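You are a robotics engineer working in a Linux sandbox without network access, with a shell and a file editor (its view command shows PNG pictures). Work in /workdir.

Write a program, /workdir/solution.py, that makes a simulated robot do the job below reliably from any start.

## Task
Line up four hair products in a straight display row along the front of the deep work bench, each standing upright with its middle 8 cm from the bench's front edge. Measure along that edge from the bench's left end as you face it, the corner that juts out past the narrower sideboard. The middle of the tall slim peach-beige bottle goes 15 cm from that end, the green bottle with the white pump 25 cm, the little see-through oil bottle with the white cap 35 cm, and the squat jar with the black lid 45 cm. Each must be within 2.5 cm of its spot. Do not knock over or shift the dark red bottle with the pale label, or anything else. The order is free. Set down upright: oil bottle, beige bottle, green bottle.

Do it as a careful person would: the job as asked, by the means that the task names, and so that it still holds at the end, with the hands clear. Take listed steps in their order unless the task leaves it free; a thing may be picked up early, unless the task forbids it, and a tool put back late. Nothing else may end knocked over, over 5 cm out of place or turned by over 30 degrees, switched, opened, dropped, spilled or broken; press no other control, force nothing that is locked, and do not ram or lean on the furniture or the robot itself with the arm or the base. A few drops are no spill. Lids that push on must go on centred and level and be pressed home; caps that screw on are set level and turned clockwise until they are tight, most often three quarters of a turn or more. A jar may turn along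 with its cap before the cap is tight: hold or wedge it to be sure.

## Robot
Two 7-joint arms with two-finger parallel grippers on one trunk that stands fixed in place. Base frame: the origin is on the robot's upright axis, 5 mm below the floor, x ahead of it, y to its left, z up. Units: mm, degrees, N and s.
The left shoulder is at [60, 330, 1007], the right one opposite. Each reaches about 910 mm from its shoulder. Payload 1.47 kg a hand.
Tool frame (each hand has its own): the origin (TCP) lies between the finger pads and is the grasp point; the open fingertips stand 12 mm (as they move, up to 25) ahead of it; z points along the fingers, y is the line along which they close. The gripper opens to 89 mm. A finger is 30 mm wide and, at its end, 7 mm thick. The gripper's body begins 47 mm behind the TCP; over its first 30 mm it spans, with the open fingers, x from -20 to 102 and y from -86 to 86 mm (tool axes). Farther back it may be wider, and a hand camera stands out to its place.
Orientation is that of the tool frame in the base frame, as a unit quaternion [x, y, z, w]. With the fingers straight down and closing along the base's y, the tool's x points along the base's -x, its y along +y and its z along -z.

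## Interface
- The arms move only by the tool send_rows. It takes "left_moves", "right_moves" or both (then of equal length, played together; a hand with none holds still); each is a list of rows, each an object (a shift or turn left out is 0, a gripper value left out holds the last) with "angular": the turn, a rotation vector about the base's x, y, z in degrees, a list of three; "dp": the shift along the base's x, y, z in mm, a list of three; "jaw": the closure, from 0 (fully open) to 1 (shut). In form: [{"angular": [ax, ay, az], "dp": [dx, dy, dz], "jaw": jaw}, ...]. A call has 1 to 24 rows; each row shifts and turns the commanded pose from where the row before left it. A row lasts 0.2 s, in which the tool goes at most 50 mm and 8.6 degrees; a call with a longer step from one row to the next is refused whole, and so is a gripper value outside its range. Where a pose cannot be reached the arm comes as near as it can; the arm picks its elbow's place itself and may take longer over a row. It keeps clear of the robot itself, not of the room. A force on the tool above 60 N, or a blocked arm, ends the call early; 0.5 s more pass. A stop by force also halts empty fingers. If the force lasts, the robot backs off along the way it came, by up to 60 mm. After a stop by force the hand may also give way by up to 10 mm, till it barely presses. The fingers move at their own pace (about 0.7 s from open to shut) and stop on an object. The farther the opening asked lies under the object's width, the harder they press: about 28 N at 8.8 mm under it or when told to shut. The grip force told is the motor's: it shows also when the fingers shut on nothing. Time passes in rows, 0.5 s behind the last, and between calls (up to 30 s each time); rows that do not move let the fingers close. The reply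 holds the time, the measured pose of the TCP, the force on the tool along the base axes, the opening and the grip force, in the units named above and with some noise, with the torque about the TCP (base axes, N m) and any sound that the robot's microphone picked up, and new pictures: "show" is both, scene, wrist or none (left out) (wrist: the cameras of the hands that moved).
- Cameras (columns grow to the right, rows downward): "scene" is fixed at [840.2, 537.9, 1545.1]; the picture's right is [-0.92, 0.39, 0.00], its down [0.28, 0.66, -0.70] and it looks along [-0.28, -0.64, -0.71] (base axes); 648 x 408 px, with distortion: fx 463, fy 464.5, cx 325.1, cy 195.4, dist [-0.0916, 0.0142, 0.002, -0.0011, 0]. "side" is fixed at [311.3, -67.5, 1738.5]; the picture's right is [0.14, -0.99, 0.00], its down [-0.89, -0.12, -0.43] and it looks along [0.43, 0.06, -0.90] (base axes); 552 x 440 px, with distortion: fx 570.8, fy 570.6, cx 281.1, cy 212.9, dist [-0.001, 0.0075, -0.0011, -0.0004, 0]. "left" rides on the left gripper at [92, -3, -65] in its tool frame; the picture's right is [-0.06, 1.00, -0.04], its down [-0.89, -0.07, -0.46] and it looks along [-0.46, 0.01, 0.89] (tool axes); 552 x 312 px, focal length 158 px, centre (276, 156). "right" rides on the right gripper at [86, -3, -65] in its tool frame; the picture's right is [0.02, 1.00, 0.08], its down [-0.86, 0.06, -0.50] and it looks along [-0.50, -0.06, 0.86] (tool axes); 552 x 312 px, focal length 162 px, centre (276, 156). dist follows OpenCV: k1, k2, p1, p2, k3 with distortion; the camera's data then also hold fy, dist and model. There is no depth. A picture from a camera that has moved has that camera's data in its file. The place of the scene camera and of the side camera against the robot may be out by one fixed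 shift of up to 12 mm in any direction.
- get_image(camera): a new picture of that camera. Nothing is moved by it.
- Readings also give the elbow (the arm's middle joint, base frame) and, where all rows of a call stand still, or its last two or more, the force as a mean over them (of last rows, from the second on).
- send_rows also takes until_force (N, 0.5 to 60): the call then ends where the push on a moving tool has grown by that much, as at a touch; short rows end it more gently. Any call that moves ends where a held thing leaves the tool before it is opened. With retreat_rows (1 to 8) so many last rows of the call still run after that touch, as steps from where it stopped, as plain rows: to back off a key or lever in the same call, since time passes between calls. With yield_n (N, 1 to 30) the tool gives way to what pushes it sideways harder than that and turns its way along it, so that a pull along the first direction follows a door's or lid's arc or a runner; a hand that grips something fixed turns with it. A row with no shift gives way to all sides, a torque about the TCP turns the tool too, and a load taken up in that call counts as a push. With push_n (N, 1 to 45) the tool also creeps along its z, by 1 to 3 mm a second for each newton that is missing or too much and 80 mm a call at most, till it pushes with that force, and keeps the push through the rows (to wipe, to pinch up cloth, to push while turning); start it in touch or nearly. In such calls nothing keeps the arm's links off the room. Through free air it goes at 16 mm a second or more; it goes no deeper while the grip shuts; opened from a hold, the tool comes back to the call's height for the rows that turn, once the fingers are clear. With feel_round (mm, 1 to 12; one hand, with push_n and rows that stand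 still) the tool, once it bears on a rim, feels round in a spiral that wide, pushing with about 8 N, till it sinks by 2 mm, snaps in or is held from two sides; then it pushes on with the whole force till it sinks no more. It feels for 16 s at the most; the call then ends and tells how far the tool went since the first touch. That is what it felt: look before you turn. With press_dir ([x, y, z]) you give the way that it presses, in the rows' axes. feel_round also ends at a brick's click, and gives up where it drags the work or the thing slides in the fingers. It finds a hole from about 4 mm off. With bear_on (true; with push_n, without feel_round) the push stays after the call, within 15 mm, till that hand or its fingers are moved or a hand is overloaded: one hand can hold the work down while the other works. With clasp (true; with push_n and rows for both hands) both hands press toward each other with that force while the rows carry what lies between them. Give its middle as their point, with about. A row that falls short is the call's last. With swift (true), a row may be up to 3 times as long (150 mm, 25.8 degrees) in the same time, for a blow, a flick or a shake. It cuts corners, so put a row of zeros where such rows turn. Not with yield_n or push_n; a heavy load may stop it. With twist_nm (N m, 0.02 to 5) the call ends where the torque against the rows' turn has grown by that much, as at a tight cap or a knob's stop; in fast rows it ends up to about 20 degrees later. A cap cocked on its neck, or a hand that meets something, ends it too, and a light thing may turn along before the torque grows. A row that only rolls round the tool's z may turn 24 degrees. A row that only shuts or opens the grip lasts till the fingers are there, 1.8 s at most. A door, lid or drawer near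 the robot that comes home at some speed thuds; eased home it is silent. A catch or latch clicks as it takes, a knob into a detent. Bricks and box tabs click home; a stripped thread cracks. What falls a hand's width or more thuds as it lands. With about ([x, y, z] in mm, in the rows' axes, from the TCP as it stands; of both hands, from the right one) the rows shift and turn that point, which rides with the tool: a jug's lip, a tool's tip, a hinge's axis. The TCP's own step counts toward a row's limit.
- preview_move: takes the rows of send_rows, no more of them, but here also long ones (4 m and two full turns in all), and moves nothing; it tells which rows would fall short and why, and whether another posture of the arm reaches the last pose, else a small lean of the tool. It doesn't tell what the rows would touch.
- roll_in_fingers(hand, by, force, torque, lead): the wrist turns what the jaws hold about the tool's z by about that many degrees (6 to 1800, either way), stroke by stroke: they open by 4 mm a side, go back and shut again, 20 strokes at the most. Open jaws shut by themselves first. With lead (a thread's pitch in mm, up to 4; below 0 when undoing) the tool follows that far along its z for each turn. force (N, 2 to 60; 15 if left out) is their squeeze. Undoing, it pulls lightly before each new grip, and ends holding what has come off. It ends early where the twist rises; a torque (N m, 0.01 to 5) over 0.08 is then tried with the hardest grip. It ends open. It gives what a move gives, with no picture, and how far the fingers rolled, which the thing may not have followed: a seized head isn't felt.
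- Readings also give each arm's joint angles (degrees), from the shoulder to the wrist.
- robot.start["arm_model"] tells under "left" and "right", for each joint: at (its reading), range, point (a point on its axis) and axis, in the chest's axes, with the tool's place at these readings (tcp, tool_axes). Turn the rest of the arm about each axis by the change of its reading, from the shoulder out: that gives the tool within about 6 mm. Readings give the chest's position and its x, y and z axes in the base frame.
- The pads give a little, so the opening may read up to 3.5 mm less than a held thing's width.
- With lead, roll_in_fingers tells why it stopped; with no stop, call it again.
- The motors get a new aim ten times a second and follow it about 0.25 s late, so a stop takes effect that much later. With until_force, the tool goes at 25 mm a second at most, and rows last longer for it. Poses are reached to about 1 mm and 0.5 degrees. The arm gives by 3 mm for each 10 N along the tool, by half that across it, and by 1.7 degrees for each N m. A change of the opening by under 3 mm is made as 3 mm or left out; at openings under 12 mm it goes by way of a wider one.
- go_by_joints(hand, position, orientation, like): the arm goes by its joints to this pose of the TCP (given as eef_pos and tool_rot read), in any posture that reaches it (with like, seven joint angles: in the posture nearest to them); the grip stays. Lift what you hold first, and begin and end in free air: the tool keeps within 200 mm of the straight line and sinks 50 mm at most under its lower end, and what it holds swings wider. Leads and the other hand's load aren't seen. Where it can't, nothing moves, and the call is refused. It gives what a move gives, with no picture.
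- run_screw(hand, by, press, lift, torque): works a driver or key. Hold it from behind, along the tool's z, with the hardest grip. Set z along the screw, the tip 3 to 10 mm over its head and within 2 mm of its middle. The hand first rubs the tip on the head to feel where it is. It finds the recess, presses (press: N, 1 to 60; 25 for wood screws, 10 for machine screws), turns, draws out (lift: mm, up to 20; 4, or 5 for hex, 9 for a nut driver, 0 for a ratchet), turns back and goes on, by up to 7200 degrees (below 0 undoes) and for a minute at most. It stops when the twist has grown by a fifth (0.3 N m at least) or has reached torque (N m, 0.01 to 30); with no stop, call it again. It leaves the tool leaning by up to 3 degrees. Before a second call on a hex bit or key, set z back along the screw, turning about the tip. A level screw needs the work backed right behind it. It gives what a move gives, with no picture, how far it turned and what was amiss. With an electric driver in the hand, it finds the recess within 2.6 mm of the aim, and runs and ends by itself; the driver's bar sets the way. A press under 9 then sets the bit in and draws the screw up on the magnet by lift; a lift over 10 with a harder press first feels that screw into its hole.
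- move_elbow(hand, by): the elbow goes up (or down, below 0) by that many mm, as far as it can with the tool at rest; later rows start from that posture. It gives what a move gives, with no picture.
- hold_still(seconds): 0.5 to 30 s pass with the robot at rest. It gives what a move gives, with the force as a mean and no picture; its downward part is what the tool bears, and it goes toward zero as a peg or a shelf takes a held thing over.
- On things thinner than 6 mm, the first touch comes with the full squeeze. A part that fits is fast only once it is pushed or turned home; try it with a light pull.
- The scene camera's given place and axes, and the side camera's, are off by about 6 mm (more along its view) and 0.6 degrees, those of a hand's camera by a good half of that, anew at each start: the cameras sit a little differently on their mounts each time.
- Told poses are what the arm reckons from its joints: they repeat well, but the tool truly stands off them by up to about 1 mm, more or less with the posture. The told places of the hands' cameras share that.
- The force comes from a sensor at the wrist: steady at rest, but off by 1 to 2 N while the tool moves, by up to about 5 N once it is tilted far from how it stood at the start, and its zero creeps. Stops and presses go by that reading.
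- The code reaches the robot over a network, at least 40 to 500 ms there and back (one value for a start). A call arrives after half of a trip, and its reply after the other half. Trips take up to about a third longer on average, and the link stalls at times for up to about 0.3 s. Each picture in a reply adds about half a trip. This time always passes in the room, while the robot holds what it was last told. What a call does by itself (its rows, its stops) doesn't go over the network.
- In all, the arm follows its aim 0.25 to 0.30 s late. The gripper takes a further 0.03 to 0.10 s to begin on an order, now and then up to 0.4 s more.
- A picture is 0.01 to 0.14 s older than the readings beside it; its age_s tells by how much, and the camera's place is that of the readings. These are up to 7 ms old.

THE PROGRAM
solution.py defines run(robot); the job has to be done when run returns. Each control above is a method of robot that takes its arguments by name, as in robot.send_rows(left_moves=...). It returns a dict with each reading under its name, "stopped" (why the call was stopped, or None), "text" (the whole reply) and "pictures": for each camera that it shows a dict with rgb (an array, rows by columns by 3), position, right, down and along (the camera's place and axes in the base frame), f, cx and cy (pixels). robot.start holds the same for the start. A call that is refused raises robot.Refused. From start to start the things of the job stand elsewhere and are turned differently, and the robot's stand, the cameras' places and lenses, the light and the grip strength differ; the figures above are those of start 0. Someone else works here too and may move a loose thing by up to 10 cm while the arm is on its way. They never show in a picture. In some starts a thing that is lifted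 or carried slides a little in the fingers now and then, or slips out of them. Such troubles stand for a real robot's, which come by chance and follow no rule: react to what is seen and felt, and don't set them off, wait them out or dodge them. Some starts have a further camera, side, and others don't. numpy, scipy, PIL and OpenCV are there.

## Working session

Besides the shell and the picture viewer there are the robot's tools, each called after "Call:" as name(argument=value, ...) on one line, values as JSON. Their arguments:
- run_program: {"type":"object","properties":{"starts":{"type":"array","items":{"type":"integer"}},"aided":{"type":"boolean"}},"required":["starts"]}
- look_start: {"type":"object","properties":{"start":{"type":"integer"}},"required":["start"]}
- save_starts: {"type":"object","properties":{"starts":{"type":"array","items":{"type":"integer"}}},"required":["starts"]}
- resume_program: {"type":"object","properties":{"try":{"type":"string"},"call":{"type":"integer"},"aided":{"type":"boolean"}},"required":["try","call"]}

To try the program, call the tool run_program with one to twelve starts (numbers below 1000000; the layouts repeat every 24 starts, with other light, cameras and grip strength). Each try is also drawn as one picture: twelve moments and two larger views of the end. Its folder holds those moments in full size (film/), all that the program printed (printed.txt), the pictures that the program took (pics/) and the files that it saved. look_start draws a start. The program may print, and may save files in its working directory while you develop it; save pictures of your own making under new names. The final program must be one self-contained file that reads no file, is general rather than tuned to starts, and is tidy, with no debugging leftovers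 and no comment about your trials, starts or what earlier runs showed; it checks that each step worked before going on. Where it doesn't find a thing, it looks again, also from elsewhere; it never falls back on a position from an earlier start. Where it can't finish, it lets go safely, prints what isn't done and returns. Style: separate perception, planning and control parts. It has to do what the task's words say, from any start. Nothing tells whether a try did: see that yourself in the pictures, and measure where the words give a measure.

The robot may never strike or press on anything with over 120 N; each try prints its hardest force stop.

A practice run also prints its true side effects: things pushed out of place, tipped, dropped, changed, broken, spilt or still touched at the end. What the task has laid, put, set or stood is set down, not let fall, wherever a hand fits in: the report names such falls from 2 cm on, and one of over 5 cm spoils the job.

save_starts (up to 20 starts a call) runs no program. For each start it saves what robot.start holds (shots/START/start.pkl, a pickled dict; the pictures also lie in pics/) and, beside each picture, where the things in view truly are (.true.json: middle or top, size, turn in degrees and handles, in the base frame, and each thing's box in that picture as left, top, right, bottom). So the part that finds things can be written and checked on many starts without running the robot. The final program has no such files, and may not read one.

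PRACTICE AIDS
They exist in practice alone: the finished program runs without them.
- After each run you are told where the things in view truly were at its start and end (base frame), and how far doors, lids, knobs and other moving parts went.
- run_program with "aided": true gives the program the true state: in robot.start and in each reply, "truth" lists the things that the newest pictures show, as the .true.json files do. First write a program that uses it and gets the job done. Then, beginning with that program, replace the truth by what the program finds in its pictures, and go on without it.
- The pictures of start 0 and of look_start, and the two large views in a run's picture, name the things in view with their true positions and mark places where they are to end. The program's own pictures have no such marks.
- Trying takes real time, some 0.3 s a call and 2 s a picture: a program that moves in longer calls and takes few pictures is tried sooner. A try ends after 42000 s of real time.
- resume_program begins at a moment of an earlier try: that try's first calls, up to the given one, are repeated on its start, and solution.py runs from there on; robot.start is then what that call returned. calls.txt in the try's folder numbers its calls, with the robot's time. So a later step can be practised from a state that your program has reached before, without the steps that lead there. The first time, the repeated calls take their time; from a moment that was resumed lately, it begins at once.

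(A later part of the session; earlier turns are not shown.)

View /workdir/dev/g.png

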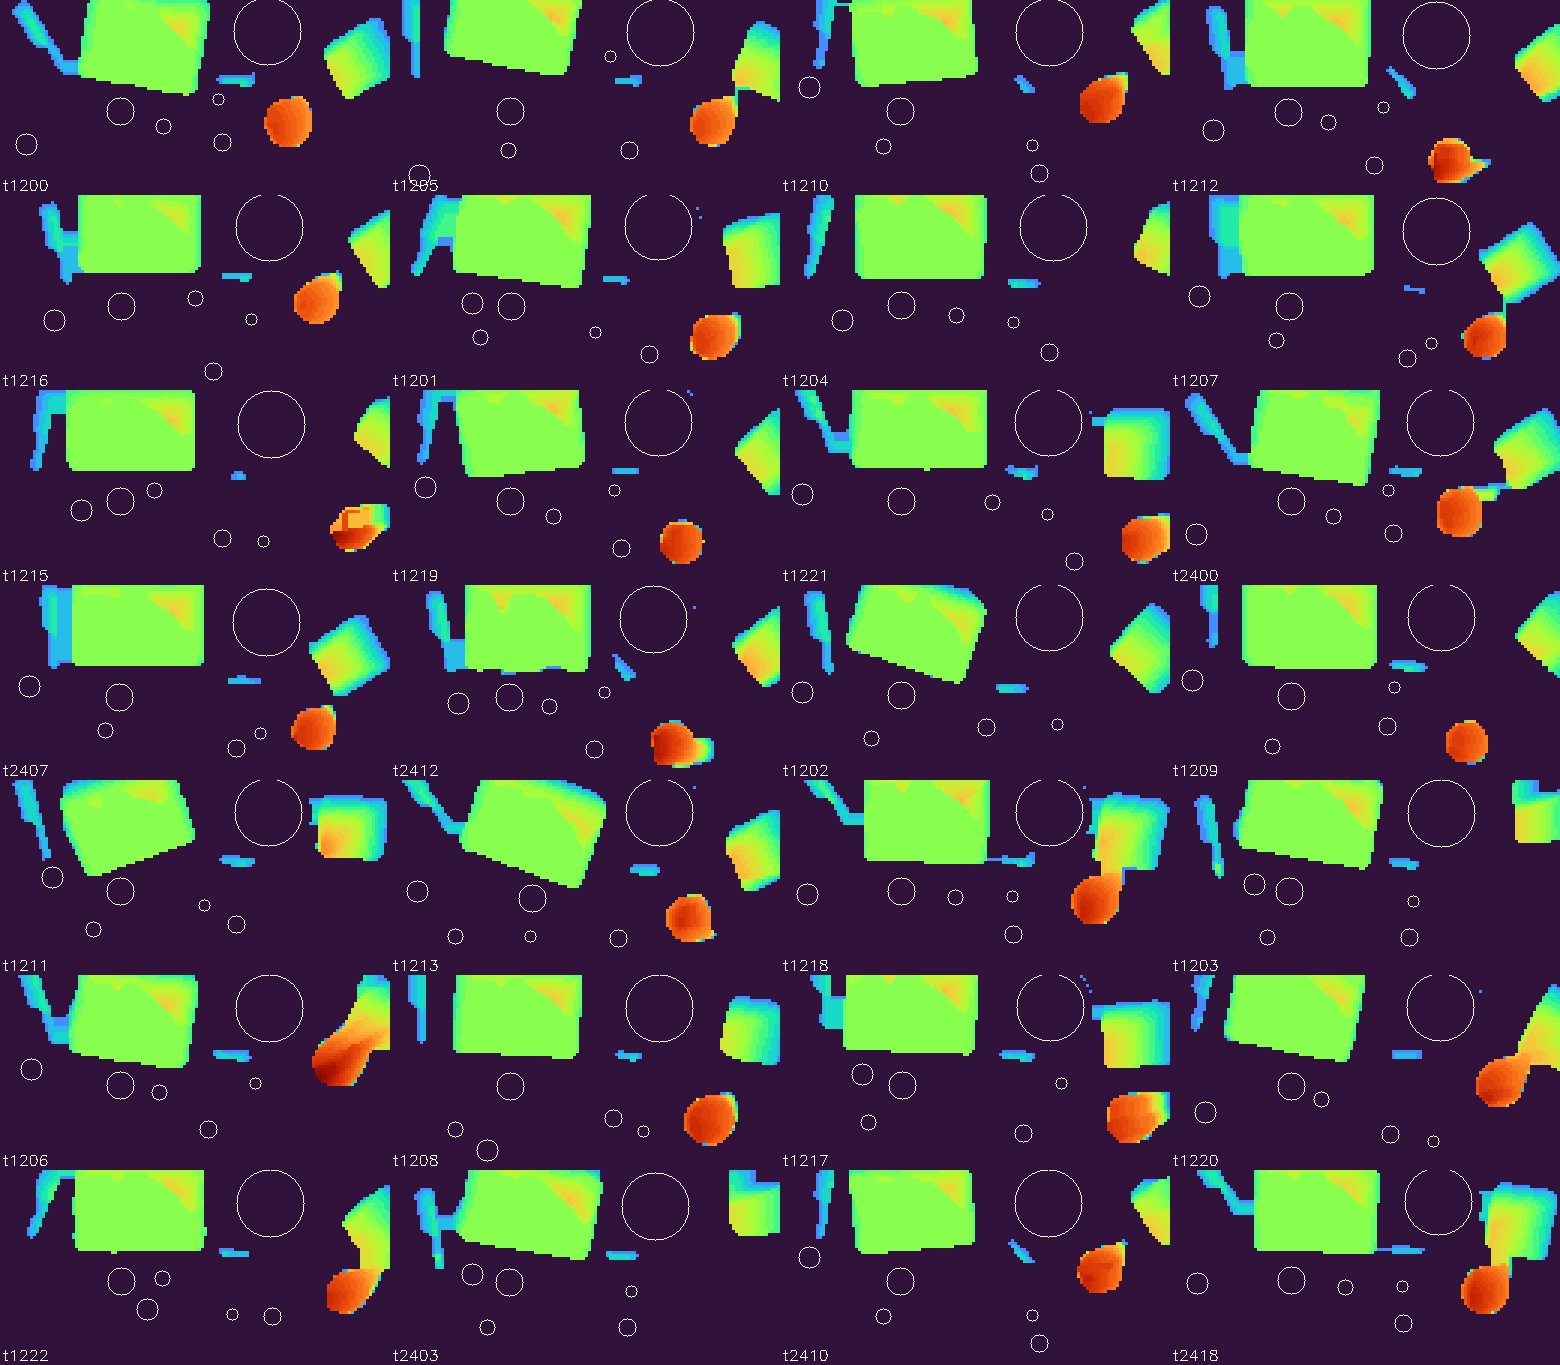

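```bash
cd /workdir && cat dev/mk.sh && wc -l dev/parts/*.py && sed -n 1,420p dev/lib.py
```

```text
cd /workdir/dev; cat parts/p0_model.py parts/p1?_*.py parts/p2_planning.py parts/p3_control.py parts/p4_job.py > lib.py
if [ "$1" = final ]; then cp lib.py ../solution.py; else cat lib.py parts/spy.py > ../solution.py; fi
   67 dev/parts/aided_job.py
  225 dev/parts/p0_model.py
  145 dev/parts/p1a_view.py
  185 dev/parts/p1b_shape.py
  130 dev/parts/p1c_scene.py
  242 dev/parts/p2_old.py
  286 dev/parts/p2_planning.py
  115 dev/parts/p3_control.py
  226 dev/parts/p4_job.py
   60 dev/parts/spy.py
 1681 total
"""Line up four hair products along the front edge of the work bench.

Model:      what the products, the bench and the hands are like.
Perception: finds the bench and the things on it by fitting their outlines and colours to pictures.
Planning:   chooses the order, the hand, the grip and a low route between the other things.
Control:    turns poses into rows for the arms.
Job:        look, plan, move one thing, check; again until the row stands.

Lengths are in mm and angles in degrees, in the base frame. A pose is [x, y, z, heading, pitch]:
the TCP, the way the fingers point seen from above, and how far they point below the horizontal.
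The fingers always close along a level line, with the hand's camera on top.
"""
import copy
import itertools
from collections import defaultdict
from dataclasses import dataclass, replace
from functools import cache, cached_property, partial
from typing import NamedTuple

import cv2
import numpy as np
from scipy import ndimage, sparse
from scipy.sparse.csgraph import dijkstra
from scipy.spatial.transform import Rotation

# ======================================================================================= model

UP = np.array([0.0, 0.0, 1.0])
SHOULDERS = {"left": np.array([60.0, 330.0, 1007.0]), "right": np.array([60.0, -330.0, 1007.0])}
REST = {"left": np.array([400.0, 330.0, 1270.0, -25.0, 42.0]),
        "right": np.array([400.0, -330.0, 1270.0, -10.0, 48.0])}
FULL_GAP = 88.8
WRIST_LENGTH = 247.0
CAMERA_MOUNT = np.array([88.0, 0.0, -67.0])
ROW_DEPTH = 80.0
TOP_THICKNESS = 26.0
ROLLER_TRAY_HEIGHT = 56.0


class Trouble(Exception):
    """A step did not work out."""


class Grip(NamedTuple):
    pitch: float
    height: float  # of the TCP over the thing's foot
    ahead: float   # how far the thing's axis stands in front of the TCP
    by_cap: bool = False


@dataclass(frozen=True)
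class Kind:
    """A round thing. Its profile lists (height, radius, colours up to the next height)."""
    name: str
    profile: tuple
    bulk: tuple          # (bottom, top, radius) of cylinders that enclose it
    spot: float = None   # its place in the row, from the bench's left end
    grips: tuple = ()
    steepest: float = 90.0  # the steepest way for the fingers to come and go

    @property
    def radius(self):
        return max(radius for _, radius, _ in self.profile)

    @property
    def height(self):
        return self.profile[-1][0]


BEIGE = Kind("beige bottle",
             ((0, 22, "peach"), (127, 22, "peach"), (142, 10, ""),
              (145, 12.5, "copper"), (184, 12.5, "copper")),
             ((0, 138, 22), (138, 184, 12.5)), 150.0,
             (Grip(20, 104, 3), Grip(30, 106, 4), Grip(40, 108, 6), Grip(50, 112, 9),
              Grip(35, 166, 9, True), Grip(52, 168, 7, True), Grip(70, 168, 3, True)))
GREEN = Kind("green bottle",
             ((0, 29, ""), (16, 30, "teal amber"), (135, 30, ""),
              (156, 15, "white"), (182, 15, ""), (186, 7, ""), (198, 11.5, "white"), (207, 11.5, "white")),
             ((0, 150, 29.5), (150, 186, 17), (186, 210, 42)), 250.0,
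             (Grip(10, 116, 3), Grip(20, 122, 4), Grip(30, 126, 5)), 30.0)
OIL = Kind("oil bottle",
           ((0, 18, "glass"), (56, 18, "glass"), (75, 10, ""), (79, 12, "white"), (100, 12, "white")),
           ((0, 70, 18), (70, 100, 12)), 350.0,
           (Grip(30, 46, 3), Grip(40, 48, 5), Grip(50, 55, 6), Grip(58, 60, 4), Grip(66, 61, 2),
            Grip(76, 61, 0), Grip(88, 61, 0), Grip(38, 98, 11, True), Grip(50, 100, 10, True),
            Grip(58, 101, 8, True), Grip(66, 101, 6, True), Grip(80, 100, 2, True)))
JAR = Kind("jar",
           ((0, 38, "black white"), (42, 38, ""), (48, 34, ""), (49, 35, "black"), (64, 35, "black slate glare")),
           ((0, 64, 38),), 450.0,
           (Grip(35, 38, 5), Grip(45, 38, 4), Grip(58, 37, 3), Grip(72, 36, 1), Grip(88, 36, 0)))
RED = Kind("dark red bottle",
           ((0, 24, "crimson"), (17, 24.5, "crimson pink"), (95, 24.5, "crimson"), (121, 12, ""),
            (126, 14, "white"), (152, 14, "white")),
           ((0, 115, 24.5), (115, 152, 14)))
HEAD = Kind("practice head", ((0, 92, "black"), (10, 92, "black")),
            ((0, 25, 95), (25, 150, 20), (145, 450, 105)))
PRODUCTS = (BEIGE, GREEN, OIL, JAR)
KINDS = (BEIGE, RED, GREEN, HEAD, OIL, JAR)  # the most distinct ones first


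def level(heading):
    """Level unit vectors that point along these headings."""
    angle = np.radians(heading)
    return np.stack([np.cos(angle), np.sin(angle), np.zeros_like(angle)], -1)


def heading_of(vector):
    return np.degrees(np.arctan2(vector[..., 1], vector[..., 0]))


def wrapped(angle):
    return (angle + 180.0) % 360.0 - 180.0


def dot(first, second):
    return np.einsum("...i,...i", first, second)


def length(vectors):
    return np.sqrt(dot(vectors, vectors))


def unit(vectors):
    return vectors / np.maximum(length(vectors), 1e-9)[..., None]


def flat(vectors):
    return vectors * (1.0 - UP)


def combinations(*values):
    """All combinations of these values, one in each row."""
    return np.stack(np.meshgrid(*values, indexing="ij"), -1).reshape(-1, len(values))


@dataclass(frozen=True, eq=False)
class Bench:
    corner: np.ndarray  # the left end of the top's front edge
    heading: float      # the way one looks when facing the bench

    @cached_property
    def axes(self):
        """Rows: along the front edge to the right, inward, up."""
        return np.array([level(self.heading - 90.0), level(self.heading), UP])

    def to_base(self, points):
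        return self.corner + np.asarray(points, float) @ self.axes

    def from_base(self, points):
        return (points - self.corner) @ self.axes.T

    def spot(self, kind):
        return self.to_base([kind.spot, ROW_DEPTH, 0.0])


@dataclass(frozen=True, eq=False)
class Thing:
    kind: Kind
    foot: np.ndarray  # the middle of its bottom
    scale: float = 1.0

    def width(self, grip):
        return 2.0 * self.scale * (self.kind.profile[-1][1] if grip.by_cap else self.kind.radius)

    @cached_property
    def balls(self):
        """Balls that roughly fill the thing."""
        heights, radii = self.scale * np.array([row[:2] for row in self.kind.profile]).T
        levels = np.arange(heights[-1] - radii[-1] / 2.0, radii[0] / 2.0, -10.0)
        return np.c_[self.foot + levels[:, None] * UP, np.interp(levels, heights, radii) + 2.0]

    def distance(self, points):
        """How far these points are from the thing; below 0 inside it."""
        offset = points - self.foot.astype(points.dtype)
        along, across, nearest = offset[..., 2], np.sqrt(offset[..., 0] ** 2 + offset[..., 1] ** 2), np.inf
        for bottom, top, radius in (self.scale * np.array(self.kind.bulk)).tolist():
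            side, end = across - radius, np.maximum(bottom - along, along - top)
            outside = np.sqrt(np.maximum(side, 0.0) ** 2 + np.maximum(end, 0.0) ** 2)
            nearest = np.minimum(nearest, outside + np.minimum(np.maximum(side, end), 0.0))
        return nearest


def tool_axes(poses):
    """The tool's x, y and z in the base frame, as rows."""
    forward, pitch = level(poses[..., 3]), np.radians(poses[..., 4:5])
    x = np.sin(pitch) * forward + np.cos(pitch) * UP
    z = np.cos(pitch) * forward - np.sin(pitch) * UP
    return np.stack([x, np.cross(z, x), z], -2)


def tool_frame(readings, hand):
    """The TCP and the tool's axes (as rows) in these readings."""
    return np.array(readings[f"{hand}_eef_pos"], float), Rotation.from_quat(readings[f"{hand}_tool_rot"]).as_matrix().T


def rod(start, end, radius):
    """Balls (x, y, z, radius) strung from start to end."""
    count = int(np.ceil(length(np.subtract(end, start)) / (1.3 * radius))) + 1
    return np.c_[np.linspace(start, end, count), np.full(count, radius)]


def hand_shape(gap):
    """Balls in the tool frame that cover the fingers, the gripper, its camera and the wrist."""
    tip, pad = np.interp(gap, [0, 36, 58, 76, 89], [25, 24, 21, 17, 12]), gap / 2.0
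    rods = [rod((0, 0, -72), (0, 0, -100), 28), rod((0, 0, -135), (0, 0, -240), 44),
            rod((-38, 0, -100), (-38, 0, -112), 27), rod((50, 0, -118), (85, 0, -97), 13),
            rod((96, 0, -77), (96, 0, -77), 24)]
    for side in (-1, 1):
        rods += [rod((x, side * (pad + 5.5), tip - 6), (x, side * (pad + 6), tip - 36), 8) for x in (-9, 9)]
        rods += [rod((0, side * (pad + 7), tip - 50), (0, side * (pad + 32), tip - 75), 16),
                 rod((0, side * (pad + 24), tip - 88), (0, side * 45, -90), 14),
                 rod((0, side * 29, -73), (0, side * 18, -150), 32)]
    swing = np.radians(np.linspace(-90, 90, 7))
    rods.append(np.c_[-85 * np.cos(swing), 85 * np.sin(swing), np.full(7, -247), np.full(7, 55)])
    return np.vstack(rods)


def arm_shape(readings, hand):
    """Balls in the base frame that cover an arm as these readings tell of it."""
    tcp, axes = tool_frame(readings, hand)
    balls, elbow = hand_shape(readings[f"{hand}_finger_gap"]), np.array(readings[f"{hand}_elbow"], float)
    return np.vstack([np.c_[tcp + balls[:, :3] @ axes, balls[:, 3]],
                      rod(tcp - WRIST_LENGTH * axes[2], elbow, 70), rod(elbow, SHOULDERS[hand], 75)])


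# ================================================================================== perception

COLOURS = {  # ranges of log(red / green), log(green / blue) and brightness, against white
    "peach": ((0.11, 0.28), (0.07, 0.30), (0.48, 2.0)),
    "copper": ((0.22, 0.55), (0.10, 0.40), (0.45, 2.0)),
    "teal": ((-0.34, -0.08), (-0.03, 0.14), (0.22, 1.0)),
    "amber": ((0.38, 1.30), (0.25, 1.50), (0.10, 0.55)),
    "crimson": ((0.35, 1.30), (-0.70, -0.06), (0.12, 0.95)),
    "pink": ((0.07, 0.20), (-0.07, 0.02), (0.48, 1.3)),
    "white": ((-0.05, 0.05), (-0.06, 0.12), (0.58, 2.0)),
    "glass": ((-0.04, 0.07), (0.06, 0.20), (0.28, 0.8)),
    "black": ((-0.06, 0.06), (-0.08, 0.08), (-1.0, 0.4)),
    "slate": ((-0.04, 0.02), (-0.07, 0.03), (0.35, 0.9)),
    "glare": ((-0.04, 0.00), (-0.10, -0.04), (0.8, 2.0)),
    "brown": ((0.13, 0.32), (0.01, 0.30), (0.12, 0.48)),
    "lilac": ((0.08, 0.90), (-1.00, -0.16), (0.45, 2.0))}
FADES = (0.05, 0.05, 0.12)  # how far beyond these ranges a colour still counts a little
OPPONENT_COLOURS = np.array([[0.33, 0.33, 0.33], [1.3, -1.3, 0.0], [0.5, 0.5, -1.0]], np.float32)
FINGER_EDGES = np.array([[(-10, 45.9, 12.4), (10, 45.9, 12.4)], [(-15, 45.9, -20), (-15, 45.9, 7)],
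                         [(15, 52.9, -22), (15, 52.9, 8)], [(14, 48.0, 12), (14, 51.0, 12)]])


def blurred(image, sigma):
    return cv2.GaussianBlur(image, (0, 0), sigma)


def white_level(rgb):
    """How white looks in this picture."""
    pixels = cv2.blur(np.ascontiguousarray(rgb, np.float32), (3, 3))[::2, ::2].reshape(-1, 3) + 1.0
    pixels = pixels[pixels.min(1) > 0.72 * pixels.max(1)]
    light = pixels.mean(1)
    white = np.percentile(light, 94)
    grey = np.argsort(np.abs(light - min(0.8 * white, 175.0)))[:len(light) // 12]
    return np.median(pixels[grey] / light[grey, None], 0) * white


def edge_map(image, sigma):
    """For each pixel, how clear an edge is (0 to 1) times cos and sin of twice its normal's angle."""
    smooth = blurred(image, sigma)
    across, down = (cv2.Scharr(smooth, cv2.CV_32F, *way) for way in ((1, 0), (0, 1)))
    xx, yy, xy = (across * across).sum(-1), (down * down).sum(-1), (across * down).sum(-1)
    nearby = 1.7 * blurred(xx + yy, 2.0 * sigma + 0.5) + 4.0 * np.median(xx + yy) + 1e-6
    return np.dstack([xx - yy, 2.0 * xy]) / nearby[..., None]


class View:
    """One picture with its camera, freed of distortion and colour cast."""

    def __init__(self, picture, white):
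        self.eye = np.array(picture["position"], float)
        self.axes = np.array([picture["right"], picture["down"], picture["along"]], float)
        self.focal = np.array([picture["f"], picture.get("fy") or picture["f"]], float)
        self.centre = np.array([picture["cx"], picture["cy"]], float) - 0.5
        rgb = np.ascontiguousarray(picture["rgb"] / white, np.float32)
        if picture.get("dist") is not None:
            lens = np.vstack([np.c_[np.diag(self.focal), self.centre], UP])
            rgb = cv2.undistort(rgb, lens, np.array(picture["dist"], float))
        self.depths = np.full(rgb.shape[:2], 3000.0, np.float32)  # how far each pixel sees
        self.edges = [edge_map(np.sqrt(rgb + 0.02) @ OPPONENT_COLOURS.T, sigma) for sigma in (0.8, 1.6)]
        red, green, blue = cv2.split(blurred(rgb, 0.8) + 0.02)
        light = np.max([red, green, blue], 0)
        self.tones = np.array([np.log(red / green), np.log(green / blue), light], np.float16)
        self.wood = (np.clip((red - green - 0.02) / 0.025, 0.0, 1.0) * np.clip((0.13 - red + green) / 0.02, 0.0, 1.0)
                     * np.clip((0.72 - light) / 0.12, 0.0, 1.0))
        self._likeness = {}

    def likeness(self, colours):
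        """For each pixel, how well it has one of these colours, in percent."""
        if colours not in self._likeness:
            tones, best = self.tones.astype(np.float32), 0.0
            for name in colours.split():
                best = np.maximum(best, np.prod([np.clip(1.0 - np.maximum(low - tone, tone - high) / fade, 0.0, 1.0)
                                                 for (low, high), tone, fade in zip(COLOURS[name], tones, FADES)], 0))
            self._likeness[colours] = np.uint8(100.0 * best + 0.5)
        return self._likeness[colours]

    def behind(self, balls):
        """This view with whatever lies behind these balls left out."""
        rows, columns = self.depths.shape
        plane = (combinations(np.arange(1, rows, 3), np.arange(1, columns, 3))[:, ::-1] - self.centre) / self.focal
        rays = unit(np.c_[plane, np.ones(len(plane))] @ self.axes).astype(np.float32)
        depths = np.full(len(rays), 3000.0, np.float32)
        for offset, radius in zip((balls[:, :3] - self.eye).astype(np.float32), balls[:, 3]):
            if offset @ self.axes[2] > 0.0 and length(offset) > 1.5 * radius:
                hit = rays @ offset > np.sqrt(offset @ offset - radius ** 2)
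                depths[hit] = np.minimum(depths[hit], length(offset))
        view = copy.copy(self)
        view.depths = np.minimum(self.depths, cv2.resize(depths.reshape((rows + 1) // 3, -1), (columns, rows),
                                                         interpolation=cv2.INTER_NEAREST))
        return view

    def pixels(self, points):
        local = (points - self.eye) @ self.axes.T
        pixels = self.centre + self.focal * local[..., :2] / np.maximum(local[..., 2:], 1.0)
        return np.where(local[..., 2:] > 1.0, np.clip(pixels, -9.0, 9999.0), -9.0).astype(np.float32)

    def sample(self, image, points):
        """The image's values where these points appear, and whether they are in sight."""
        pixels = self.pixels(points).reshape(-1, 2)
        padded = np.pad(pixels, ((0, 512 - len(pixels) % 512), (0, 0))).reshape(-1, 512, 2)
        values = cv2.remap(image, padded, None, cv2.INTER_LINEAR).reshape(-1, *image.shape[2:])
        depths = cv2.remap(self.depths, padded, None, cv2.INTER_NEAREST).ravel()
        return (values[:len(pixels)].reshape(points.shape[:-1] + image.shape[2:]),
                depths[:len(pixels)].reshape(points.shape[:-1]) > length(points - self.eye))

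    def edge_at(self, points, directions, broad=False):
        """How well edges run through these points in these directions (-1 to 1), and whether they are in sight."""
        found, seen = self.sample(self.edges[broad], points)
        normals = np.cross(points - self.eye, directions)
        x, y = normals @ self.axes[0], normals @ self.axes[1]
        return ((x * x - y * y) * found[..., 0] + 2.0 * x * y * found[..., 1]) / (x * x + y * y + 1e-12), seen


def in_batches(rate, rows):
    """rate(rows), worked out piecemeal to spare memory."""
    return np.concatenate([rate(batch) for batch in np.array_split(rows, len(rows) // 500 + 1)], -1)


def best_of(rate, rows):
    return rows[in_batches(rate, rows).argmax()]


def best_near(rate, start, spans, rounds=3):
    """Maximises rate(rows of values) on shrinking grids about start; returns the values and their rating."""
    best, offsets = np.array(start, float), combinations(*(np.unique(np.linspace(-span, span, 7)) for span in spans))
    for shrink in 0.45 ** np.arange(rounds):
        ratings = rate(best + shrink * offsets)
        best = best + shrink * offsets[ratings.argmax()]
    return best, ratings.max()


def mount_error(shots):
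    """How far a hand camera sits from its told place (tool axes), by where the open fingers appear in
    these (view, TCP, tool axes)."""
    ends = np.concatenate([FINGER_EDGES, FINGER_EDGES * [1, -1, 1]])
    points, ways = np.linspace(ends[:, 0], ends[:, 1], 6), ends[:, 1] - ends[:, 0]

    def rate(errors, broad=False):
        return np.mean([view.edge_at(tcp + (points - errors[:, None, None]) @ axes, ways @ axes, broad)[0]
                        for view, tcp, axes in shots], (0, 2, 3))

    rough = best_of(partial(rate, broad=True), combinations(*[np.arange(-10.0, 10.5, 1.0)] * 3))
    return best_near(rate, rough, [1.5] * 3, 2)[0]


@cache
def surface_marks(kind):
    """Spots on a kind's surface as (height, radius, side, upward part of the normal, weight), and the
    colours of each. Side is 0 facing the camera, 1 or -1 on the outline and 2 at the back."""
    marks, colours = [], []
    for (low, wide, words), (high, narrow, _) in itertools.pairwise(kind.profile):
        slant = np.hypot(high - low, wide - narrow)
        count = int(np.ceil(slant / 24.0))
        for share, side in combinations((np.arange(count) + 0.5) / count, (-0.5, 0.0, 0.5) if words else ()):
            marks.append((low + share * (high - low), wide + share * (narrow - wide), side,
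                          (wide - narrow) / slant, np.sqrt(slant) / count / 3.0))
            colours.append(words)
    top, radius, words = kind.profile[-1]
    for side in (-1.0, 0.0, 1.0, 2.0):
        marks.append((top, 0.5 * radius, side, 1.0, np.sqrt(2.0 * radius) / 4.0))
        colours.append(words)
    return np.array(marks), np.array(colours)


@cache
def outline_marks(kind):
    """Spots on a kind's edges as (height, radius, side, 1 on a rim or 0 on a flank, weight)."""
    marks = []
    for radius, stretch in itertools.groupby(kind.profile, key=lambda row: row[1]):
        heights = [row[0] for row in stretch]
        low, high = max(heights[0], 2.0), heights[-1]
        count = int(np.ceil((high - low) / 16.0))
        rim = (0.17, 0.5, 0.83, 1.17, 1.5, 1.83) if high == kind.height else (1.12, 1.36)
        for sign in (-1.0, 1.0) if count else ():
            marks += [(low + (high - low) * (step + 0.5) / count, radius, sign, 0.0, (high - low) / count)
                      for step in range(count)]
            marks += [(low, radius, sign * side, 1.0, 0.35 * radius) for side in (0.17, 0.5, 0.83)]
            marks += [(high, radius, sign * side, 1.0, 0.5 * radius) for side in rim]
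    return np.array(marks)


def lay_marks(marks, eye, feet, scale):
    """Where the marks lie on things with these feet: the points, the ways out from the axis,
    and how much of the rim each stands for (1 when seen from afar)."""
    height, radius, side = scale * marks[:, 0], scale * marks[:, 1], marks[:, 2]
    toward = flat(eye - feet + 1e-6)
    front = np.arccos(np.minimum(radius / length(toward)[:, None], 1.0))
    angle = np.sign(side) * (np.minimum(abs(side), 1.0) * front + np.maximum(abs(side) - 1.0, 0.0) * (np.pi - front))
    outward = (np.cos(angle)[..., None] * unit(toward)[:, None]
               + np.sin(angle)[..., None] * np.cross(UP, unit(toward))[:, None])
    points = feet[:, None] + height[:, None] * UP + radius[:, None] * outward
    return points, outward, np.where(abs(side) <= 1.0, front, np.pi - front) / (np.pi / 2.0)


def tally(values, seen, weights):
```

```bash
cd /workdir && sed -n 420,860p dev/lib.py
```

```text
def tally(values, seen, weights):
    """The weighted mean of the values, counting those out of sight as 0, and the share in sight."""
    return np.array([dot(values * seen, weights), dot(seen, weights)]) / (weights.sum(-1) + 1e-9)


def colour_match(view, thing, feet):
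    marks, colours = surface_marks(thing.kind)
    points, outward, _ = lay_marks(marks, view.eye, feet, thing.scale)
    normals = np.sqrt(1.0 - marks[:, 3:4] ** 2) * outward + marks[:, 3:4] * UP
    values, seen = np.zeros((2, len(feet), len(marks)))
    for words in set(colours):
        those = colours == words
        values[:, those], seen[:, those] = view.sample(view.likeness(words), points[:, those])
    return tally(values / 100.0, seen, marks[:, 4] * np.maximum(dot(normals, unit(view.eye - points)) - 0.1, 0.0))


def outline_match(view, thing, feet, broad):
    marks = outline_marks(thing.kind)
    points, outward, share = lay_marks(marks, view.eye, feet, thing.scale)
    directions = np.where(marks[:, 3:4] > 0.0, np.cross(UP, outward), UP)
    sight = view.eye - points
    return tally(*view.edge_at(points, directions, broad),
                 marks[:, 4] * share * length(np.cross(directions, sight)) / dot(sight, sight))


def rate_places(views, thing, feet, broad=False):
    """How well the thing matches the views with its foot at each of these places (about 0 to 1),
    and in how many views it is in sight there."""
    colour, faces = sum(colour_match(view, thing, feet) for view in views)
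    outline, edges = sum(outline_match(view, thing, feet, broad) for view in views)
    doubt = 0.1 * len(views)
    return np.sqrt(colour / (faces + doubt) * np.maximum(outline, 0.0) / (edges + doubt)), (faces + edges) / 2.0


class Match(NamedTuple):
    thing: Thing
    rating: float
    in_sight: float


def refine(views, thing, reach=6.0, rise=0.0, broad=False):
    """The best match for the thing near its place."""
    foot, rating = best_near(lambda feet: rate_places(views, thing, feet, broad)[0], thing.foot, [reach, reach, rise])
    return Match(replace(thing, foot=foot), rating, rate_places(views, thing, foot[None])[1][0])


def search(views, thing, feet):
    """The best match for the thing among these places."""
    colour, faces = sum(in_batches(partial(colour_match, view, thing), feet) for view in views)
    feet = feet[np.argsort(-colour / (faces + 0.2 * len(views)))[:200 + len(feet) // 8]]
    ratings, found = rate_places(views, thing, feet, broad=True)[0], []
    for _ in range(3):
        foot = feet[ratings.argmax()]
        ratings[length(feet - foot) < 20.0] = -1.0
        found.append(refine(views, replace(thing, foot=foot)))
    return max(found, key=lambda match: match.rating)


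def rate_borders(views, points, inward, broad=False):
    """How well the wood ends along each row of points, lying on their inward side (about 0 to 1)."""
    reach, total = (22.0 if broad else 8.0) * inward, 0.0
    for view in views:
        outline = points - TOP_THICKNESS * UP * (dot(view.eye - points, inward) < 0.0)[..., None]
        edge = view.edge_at(np.array([points, outline]), np.cross(UP, inward), broad)[0].mean(0)
        (inside, seen), (outside, seen_too) = (view.sample(view.wood, outline + way) for way in (reach, -reach))
        total += tally((edge + inside - outside) / 2.0, 1.0 * seen * seen_too, np.ones(points.shape[-2]))
    return total[0] / (total[1] + 0.15 * len(views))


def rate_fronts(views, fronts, broad=False):
    """Rates front edges of the bench, given as rows of (heading, distance from the robot, height)."""
    inward = level(fronts[:, :1])
    middle = fronts[:, None, 1:2] * inward + fronts[:, None, 2:] * UP
    along = np.linspace(-270.0, 420.0, 12 if broad else 70)[:, None] * np.cross(inward, UP)
    return rate_borders(views, middle + along, inward, broad)


def best_bench(views, fronts, spans):
    """The bench with the best of these front edges and the best left end, and how well it matches."""
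    rate = partial(rate_fronts, views)
    (heading, distance, height), rating = best_near(rate, best_of(rate, fronts), spans, 2)
    bench = Bench(distance * level(heading) + height * UP, heading)
    ends = np.arange(-700.0, 0.0)
    points = bench.to_base(combinations(ends, np.arange(8.0, 240.0, 8.0), [0.0])).reshape(len(ends), -1, 3)
    ratings = np.mean([rate_borders(views, points, bench.axes[0], broad) for broad in (False, True)], 0)
    return replace(bench, corner=bench.to_base([ends[ratings.argmax()], 0.0, 0.0])), min(rating, ratings.max())


def find_bench(views):
    """The bench, roughly."""
    fronts = combinations(np.arange(-70.0, 71.0, 2.0), np.arange(440.0, 761.0, 10.0), np.arange(730.0, 900.0, 20.0))
    nearby = combinations(np.arange(-3.0, 3.1, 0.5), np.arange(-39.0, 40.0, 3.0), np.arange(-48.0, 49.0, 6.0))
    return best_bench(views, best_of(partial(rate_fronts, views, broad=True), fronts) + nearby, [0.5, 3.0, 6.0])[0]


def refine_bench(views, bench, height):
    """The bench, whose top is at this height, and how well it matches."""
    nearby = combinations(np.arange(-4.0, 4.1, 0.5), np.arange(-30.0, 31.0, 2.0), [0.0])
    return best_bench(views, [bench.heading, bench.corner @ bench.axes[1], height] + nearby, [0.5, 2.0, 0.0])


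class Clutter:
    """Everything else on the bench: the space above it through which no view shows bare wood."""
    CELL, FIRST, COUNTS = 8.0, np.array([-100.0, -100.0, 4.0]), (150, 90, 45)

    def __init__(self, bench, views, things):
        self.bench = bench
        ground = self.FIRST + self.CELL * np.moveaxis(np.indices((*self.COUNTS[:2], 1)), 0, -1)[:, :, 0]
        ceilings = [self._ceiling(view) for view in views]
        filled, heights = ground[..., :2].min(-1) >= 12.0, 0
        for rise in self.CELL * np.arange(self.COUNTS[2]):
            points, covered = bench.to_base(ground + rise * UP), 0
            for view, ceiling in zip(views, ceilings):
                highest, seen = view.sample(ceiling, points)
                filled &= ~seen | (self.FIRST[2] + rise <= highest)
                covered += seen & (view.sample(view.wood, points)[0] < 0.5)
            filled &= covered >= 2
            heights += filled
        heights = ndimage.grey_closing(ndimage.median_filter(heights, 3), 5)
        for thing in things:
            heights[length(bench.to_base(ground) - thing.foot) < thing.kind.radius + 22.0] = 0
        free = np.arange(self.COUNTS[2]) >= heights[..., None]
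        self.room = (ndimage.distance_transform_edt(free, self.CELL) - self.CELL / 2.0).astype(np.float32)

    @staticmethod
    def _ceiling(view):
        """For each pixel, the height over the bench down to which its line of sight is known to be free."""
        bare = ndimage.binary_opening(blurred(view.likeness("brown"), 1.0) > 60, np.ones((5, 5)))
        rollers = blurred(view.likeness("lilac"), 6.0) > 12
        return np.select([rollers, bare], [ROLLER_TRAY_HEIGHT, 0.0], 999.0).astype(np.float32)

    def distance(self, points):
        cells = np.moveaxis((self.bench.from_base(points) - self.FIRST) / self.CELL, -1, 0)
        return ndimage.map_coordinates(self.room, cells, order=1, mode="nearest")


def hidden_by(things, views):
    balls = np.vstack([np.empty((0, 4))] + [thing.balls for thing in things])
    return [view.behind(balls) for view in views]


def height_and_scale(views, things):
    """The height at which these things stand, and their size against the model."""
    def resized(scale):
        return [replace(thing, foot=thing.foot - 0.7 * thing.kind.height * (scale - thing.scale) * UP, scale=scale)
                for thing in things]

    def rate(scale):
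        rises = np.arange(-4.0, 5.0)[:, None] * UP
        return (sum(rate_places(views, thing, thing.foot + rises)[0].max() for thing in resized(scale))
                - 20.0 * (scale - 1.0) ** 2)

    for _ in range(3):
        best = max(np.arange(0.9, 1.105, 0.01), key=rate)
        things = [refine(views, thing, 5.0, 12.0).thing for thing in resized(best)]
    return np.median([thing.foot[2] for thing in things]), best


class Scene:
    """What is known of the bench and of the things on it."""
    BENCH_FOUND, FOUND, SURE, GONE = 0.15, 0.38, 0.52, 0.3  # ratings

    def __init__(self, bench):
        self.bench, self.measured, self.scale = bench, False, 1.0
        self.things, self.clutter, self.missed = {}, None, []

    def others(self, kind):
        return [thing for thing in self.things.values() if thing.kind is not kind]

    def misplaced(self, tolerance):
        return [thing for thing in self.things.values()
                if thing.kind in PRODUCTS and length(thing.foot - self.bench.spot(thing.kind)) > tolerance]

    def _free_places(self, kind):
        depth = 560 if kind is HEAD else 420
        feet = self.bench.to_base(combinations(np.arange(10, 860, 8), np.arange(10, depth, 8), [0]))
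        for other in self.others(kind):
            feet = feet[other.distance(feet) > kind.radius - 10.0]
        return feet

    def _find_things(self, views):
        """Searches for each kind, and once more for a missing one when it is known what may hide it."""
        self.things = {}
        for kind in KINDS * 2:
            if kind not in self.things:
                match = search(views, Thing(kind, None, self.scale), self._free_places(kind))
                if match.rating > self.FOUND:
                    self.things[kind], views = match.thing, hidden_by([match.thing], views)

    def _measure_bench(self, close, distant):
        """Takes the bench's height from the bottles that stand on it, and then fits its edges."""
        self._find_things(close)
        bottles = [thing for thing in self.things.values() if thing.kind not in (JAR, HEAD)]
        if len(bottles) >= 2:
            height, scale = height_and_scale(close + distant, bottles)
            bench, rating = refine_bench(hidden_by(bottles, close), self.bench, height)
            if rating > self.BENCH_FOUND:
                self.bench, self.scale, self.measured = bench, scale, True

    def survey(self, close, distant):
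        """Finds everything anew in views from close above, helped by distant ones; True if nothing is missing."""
        if not self.measured:
            self._measure_bench(close, distant)
        if not self.measured:
            self.bench = find_bench(close + distant)
            return False
        self._find_things(close)
        self.clutter = Clutter(self.bench, hidden_by(self.things.values(), close + distant), self.things.values())
        return len(self.things) == len(KINDS)

    def pinpoint(self, view, kind):
        """The thing of this kind, measured anew in a view from nearby."""
        match = refine(hidden_by(self.others(kind), [view]), self.things[kind], reach=9.0)
        if match.rating > self.FOUND:
            self.things[kind] = match.thing
        return self.things[kind]

    def _times_missed(self, thing):
        """Notes that a view missed the thing. One that keeps being missed at one place is only hard to see."""
        self.missed.append(thing)
        return sum(other.kind is thing.kind and length(other.foot - thing.foot) < 12.0 for other in self.missed)

    def lacks_close_up(self, view, kind):
        """Whether a view from right beside the thing misses it, or shows it a little way off."""
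        thing = self.things[kind]
        here, near = refine([view], thing, 5.0, 6.0, broad=True), refine([view], thing, 30.0, broad=True)
        aside = near.rating > here.rating + 0.03 and length(near.thing.foot - thing.foot) > 10.0
        return (aside or here.rating < self.FOUND) and self._times_missed(thing) <= 2

    def recheck(self, view, skip=None):
        """The kinds that this view shows to have left their places; they are followed where it shows them."""
        moved = []
        for thing in [thing for thing in self.others(skip) if thing.kind is not HEAD]:
            views, feet = hidden_by(self.others(thing.kind), [view]), self._free_places(thing.kind)
            here, best = refine(views, thing), search(views, thing, feet[length(feet - thing.foot) < 130.0])
            if (best.rating > max(self.SURE, here.rating + 0.15) and best.in_sight > 0.6
                    and length(best.thing.foot - thing.foot) > 16.0 and self._times_missed(thing) <= 2):
                self.things[thing.kind] = best.thing
                moved.append(thing.kind)
            elif here.in_sight > 0.7 and here.rating < self.GONE and self._times_missed(thing) == 1:
                moved.append(thing.kind)
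        return moved


class Cameras:
    """Takes pictures and learns how each camera shows white and how it sits on its mount."""

    def __init__(self, robot):
        self.robot, self.whites, self.shots, self.errors = robot, defaultdict(list), defaultdict(list), {}

    def view(self, name, picture, readings):
        self.whites[name].append(white_level(picture["rgb"]))
        plain = View(picture, np.median(self.whites[name], 0))
        view = plain.behind(np.vstack([arm_shape(readings, hand) for hand in SHOULDERS]))
        if name in SHOULDERS:
            tcp, axes = tool_frame(readings, name)
            if readings[f"{name}_finger_gap"] > FULL_GAP - 1.0 and len(self.shots[name]) < 4:
                self.shots[name].append((plain, tcp, axes))
                self.errors[name] = mount_error(self.shots[name])
            view.eye = view.eye + self.errors.get(name, np.zeros(3)) @ axes
        return view

    def look(self, name, readings):
        return self.view(name, self.robot.get_image(camera=name)["pictures"][name], readings)


# ==================================================================================== planning

TRAVEL_HEIGHT = 325.0  # of the TCP over the bench
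STAND_OFF = 70.0       # the hand's last stop before a thing, and its first one after it
CARRY_LIFTS = np.array([12.0, 45.0, 90.0, 160.0, 230.0])
LEAST_ROOM = 3.0
PICK_PLAY, RELEASE_PLAY = 26.0, 18.0  # how much wider than the thing the fingers open
SPOT_SHIFTS = np.array([[0, 0, 0], [-6, 0, 0], [6, 0, 0], [0, -6, 0], [0, 6, 0]], float)
MOVE_COST, CAP_COST, TIGHT_COST, FAILURE_COST = 2.0, 3.0, 9.0, 15.0


class Move(NamedTuple):
    cost: float
    thing: Thing
    hand: str
    grip: Grip
    way_in: np.ndarray   # poses: overhead, stand-off, at the thing
    route: np.ndarray    # poses with the thing lifted
    way_out: np.ndarray  # poses: at the spot, stand-off, overhead

    @property
    def height(self):
        """Of the TCP while the thing stands on the bench."""
        return self.way_in[-1, 2]


def raised(bench, poses):
    """The poses above these at which the whole hand and wrist are clear of the bottles."""
    return np.maximum(poses, [-np.inf, -np.inf, bench.corner[2] + TRAVEL_HEIGHT, -np.inf, 35.0])


def drawn_back(bench, pose):
    """The pose near this one that leaves the hand room to swing, away from the tall things at the back."""
    return pose - np.r_[max(bench.from_base(pose[:3])[1] - 70.0, 0.0) * bench.axes[1], 0.0, 0.0]


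def gap_around(thing, grip, play):
    return min(thing.width(grip) + play, FULL_GAP)


def ball_centres(poses, balls):
    return np.float32(poses[..., None, :3]) + np.float32(balls[:, :3]) @ np.float32(tool_axes(poses))


def room_around(poses, balls, obstacles):
    """The least distance between the balls and the obstacles at each pose."""
    centres = ball_centres(poses, balls)
    return np.min([(obstacle.distance(centres) - balls[:, 3]).min(-1) for obstacle in obstacles], 0)


def crowding_cost(room):
    return np.where(room < LEAST_ROOM, np.inf, (np.maximum(28.0 - room, 0.0) / 9.0) ** 3)


def strain_cost(hand, poses):
    """How awkward these poses are for the arm; infinite where they are out of its reach."""
    pointing = tool_axes(poses)[..., 2, :]
    wrist = poses[..., :3] - WRIST_LENGTH * pointing - SHOULDERS[hand]
    stretch = np.hypot((wrist * pointing).sum(-1), length(np.cross(wrist, pointing)) - 76.0)
    bend = np.abs(wrapped(poses[..., 3] - heading_of(wrist)))
    cost = ((np.maximum(stretch - 570.0, 0.0) / 40.0) ** 2 + (np.maximum(240.0 - stretch, 0.0) / 50.0) ** 2
            + (bend / 50.0) ** 2)
    return np.where((stretch < 638.0) & (length(wrist[..., :2]) > 180.0) & (bend < 100.0), cost, np.inf)


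def holding_poses(thing, grip, headings):
    """The poses that hold the thing where it stands."""
    tcp = thing.foot + thing.scale * grip.height * UP - grip.ahead * level(headings)
    return np.c_[tcp, headings, np.full(len(headings), grip.pitch)]


def as_held(move, pose):
    """The move's thing under a hand that holds it at this pose."""
    foot = flat(pose[:3] + move.grip.ahead * level(pose[3])) + (move.thing.foot[2] + pose[2] - move.height) * UP
    return replace(move.thing, foot=foot)


def load_shape(thing, grip):
    """Balls in the tool frame that cover a thing held with this grip."""
    pose = holding_poses(thing, grip, np.zeros(1))[0]
    balls = np.vstack([rod((bottom + 8) * UP, max(top - radius / 2, bottom + 8) * UP, radius + 2)
                       for bottom, top, radius in thing.scale * np.array(thing.kind.bulk)])
    return np.c_[(thing.foot + balls[:, :3] - pose[:3]) @ tool_axes(pose).T, balls[:, 3]]


def ways_to(bench, holds, slopes):
    """The ways (overhead, stand-off, at the thing) that come down to these poses at these slopes."""
    slopes, near = np.radians(slopes)[:, None], holds.copy()
    near[:, :3] += STAND_OFF * (np.sin(slopes) * UP - np.cos(slopes) * level(holds[:, 3]))
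    return np.stack([raised(bench, holds + 1.8 * (near - holds)), near, holds], 1)


def poses_along(ways):
    overhead, near, hold = np.moveaxis(ways, 1, 0)
    return np.concatenate([np.linspace(hold, near, 4, axis=1),
                           np.linspace(near, overhead, 9, axis=1)[:, [1, 2, 3, 5, 8]]], 1)


def way_back(bench, pose, gap, obstacles):
    """The roomiest way from this pose up to travel height."""
    slopes = np.arange(15.0, 91.0, 15.0)
    ways = ways_to(bench, np.tile(pose, (len(slopes), 1)), slopes)
    room = room_around(poses_along(ways), hand_shape(gap), obstacles)
    return ways[(np.maximum(30.0 - room, 0.0) ** 3).sum(1).argmin(), 1::-1]


class Access:
    """All the ways for an open hand between travel height and one grip on a thing."""

    def __init__(self, bench, thing, grip, play, shifts=SPOT_SHIFTS[:1]):
        shift, turn, steep = combinations(range(len(shifts)), range(-96, 97, 6), (0, 1)).T
        hold = holding_poses(thing, grip, bench.heading + turn)
        hold[:, :3] += shifts[shift] @ bench.axes
        ways = ways_to(bench, hold, np.where(steep, thing.kind.steepest, grip.pitch))
        extra = 0.3 * steep + length(shifts[shift]) / 3.0 + CAP_COST * grip.by_cap
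        efforts = np.array([strain_cost(hand, ways).max(1) + extra for hand in SHOULDERS])
        usable = np.isfinite(efforts).any(0)
        self.ways, self._effort = ways[usable], dict(zip(SHOULDERS, efforts[:, usable]))
        self._balls = hand_shape(gap_around(thing, grip, play)).astype(np.float32)
        self._room = {}

    def costs(self, hand, obstacles):
        new = [obstacle for obstacle in obstacles if obstacle not in self._room]
        if new:
            centres = ball_centres(poses_along(self.ways), self._balls)
            self._room |= {each: (each.distance(centres) - self._balls[:, 3]).min((1, 2)) for each in new}
        return self._effort[hand] + crowding_cost(np.min([self._room[each] for each in obstacles], 0))


def cheapest_path(costs, places, start, end):
    """The cost and the cells of the best path through a lattice; costs count per 100 mm."""
    cells = np.arange(costs.size).reshape(costs.shape)
    links = []
    for step in ((1, 0, 0), (0, 1, 0), (0, 0, 1), (0, 1, 1), (0, 1, -1)):
        here = tuple(slice(max(-s, 0), n - max(s, 0)) for s, n in zip(step, costs.shape))
        there = tuple(slice(max(s, 0), n - max(-s, 0)) for s, n in zip(step, costs.shape))
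        weight = (costs[here] + costs[there]) * length(places[here] - places[there]) / 200.0
        free = np.isfinite(weight)
        links.append((weight[free], cells[here][free], cells[there][free]))
    weight, first, second = map(np.concatenate, zip(*links))
    graph = sparse.csr_matrix((weight, (first, second)), (costs.size, costs.size))
    total, before = dijkstra(graph, directed=False, indices=cells[start], return_predecessors=True)
    path = [cells[end]]
    while before[path[-1]] >= 0:
        path.append(before[path[-1]])
    return total[cells[end]], path[::-1]


def plan_route(bench, hand, thing, grip, start, end, obstacles):
    """The cost and the poses of a route for a held thing: over the bench, low and clear."""
    span = max(length(end[:3] - start[:3]), 1.0)
    steps = int(np.ceil(span / 14.0))
    beyond = 14.0 * np.arange(1, 6)
    along = np.r_[-beyond[::-1], np.linspace(0.0, span, steps + 1), span + beyond]
    across = 12.0 * np.arange(-14, 15)
    course = heading_of(end - start)
    ground = start[:3] + along[:, None, None] * level(course) + across[:, None] * level(course + 90.0)
    gone, left = length(ground - start[:3]), length(ground - end[:3])
    turned = start[3:] + (end[3:] - start[3:]) * (gone / np.maximum(gone + left, 1e-6))[..., None]
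    inset = bench.from_base(ground)[..., :2].min(-1)
    brink = np.where(inset < -15.0, np.inf, (np.maximum(70.0 - inset, 0.0) / 20.0) ** 2)
    balls = np.vstack([hand_shape(thing.width(grip)), load_shape(thing, grip)]).astype(np.float32)
    poses, costs = [], []
    for lift in CARRY_LIFTS:
        poses.append(np.concatenate([ground + lift * UP, turned], -1))
        costs.append(0.2 + brink + (lift - CARRY_LIFTS[0]) / 8.0 + 0.2 * strain_cost(hand, poses[-1])
                     + crowding_cost(room_around(poses[-1], balls, obstacles)))
        cost, path = cheapest_path(np.array(costs), np.array(poses)[..., :3],
                                   (0, len(beyond), len(across) // 2), (0, len(beyond) + steps, len(across) // 2))
        if np.isfinite(cost):
            route = np.array(poses).reshape(-1, 5)[path]
            route[1:-1] = (route[:-2] + 2.0 * route[1:-1] + route[2:]) / 4.0
            return cost, route
    return np.inf, None
```

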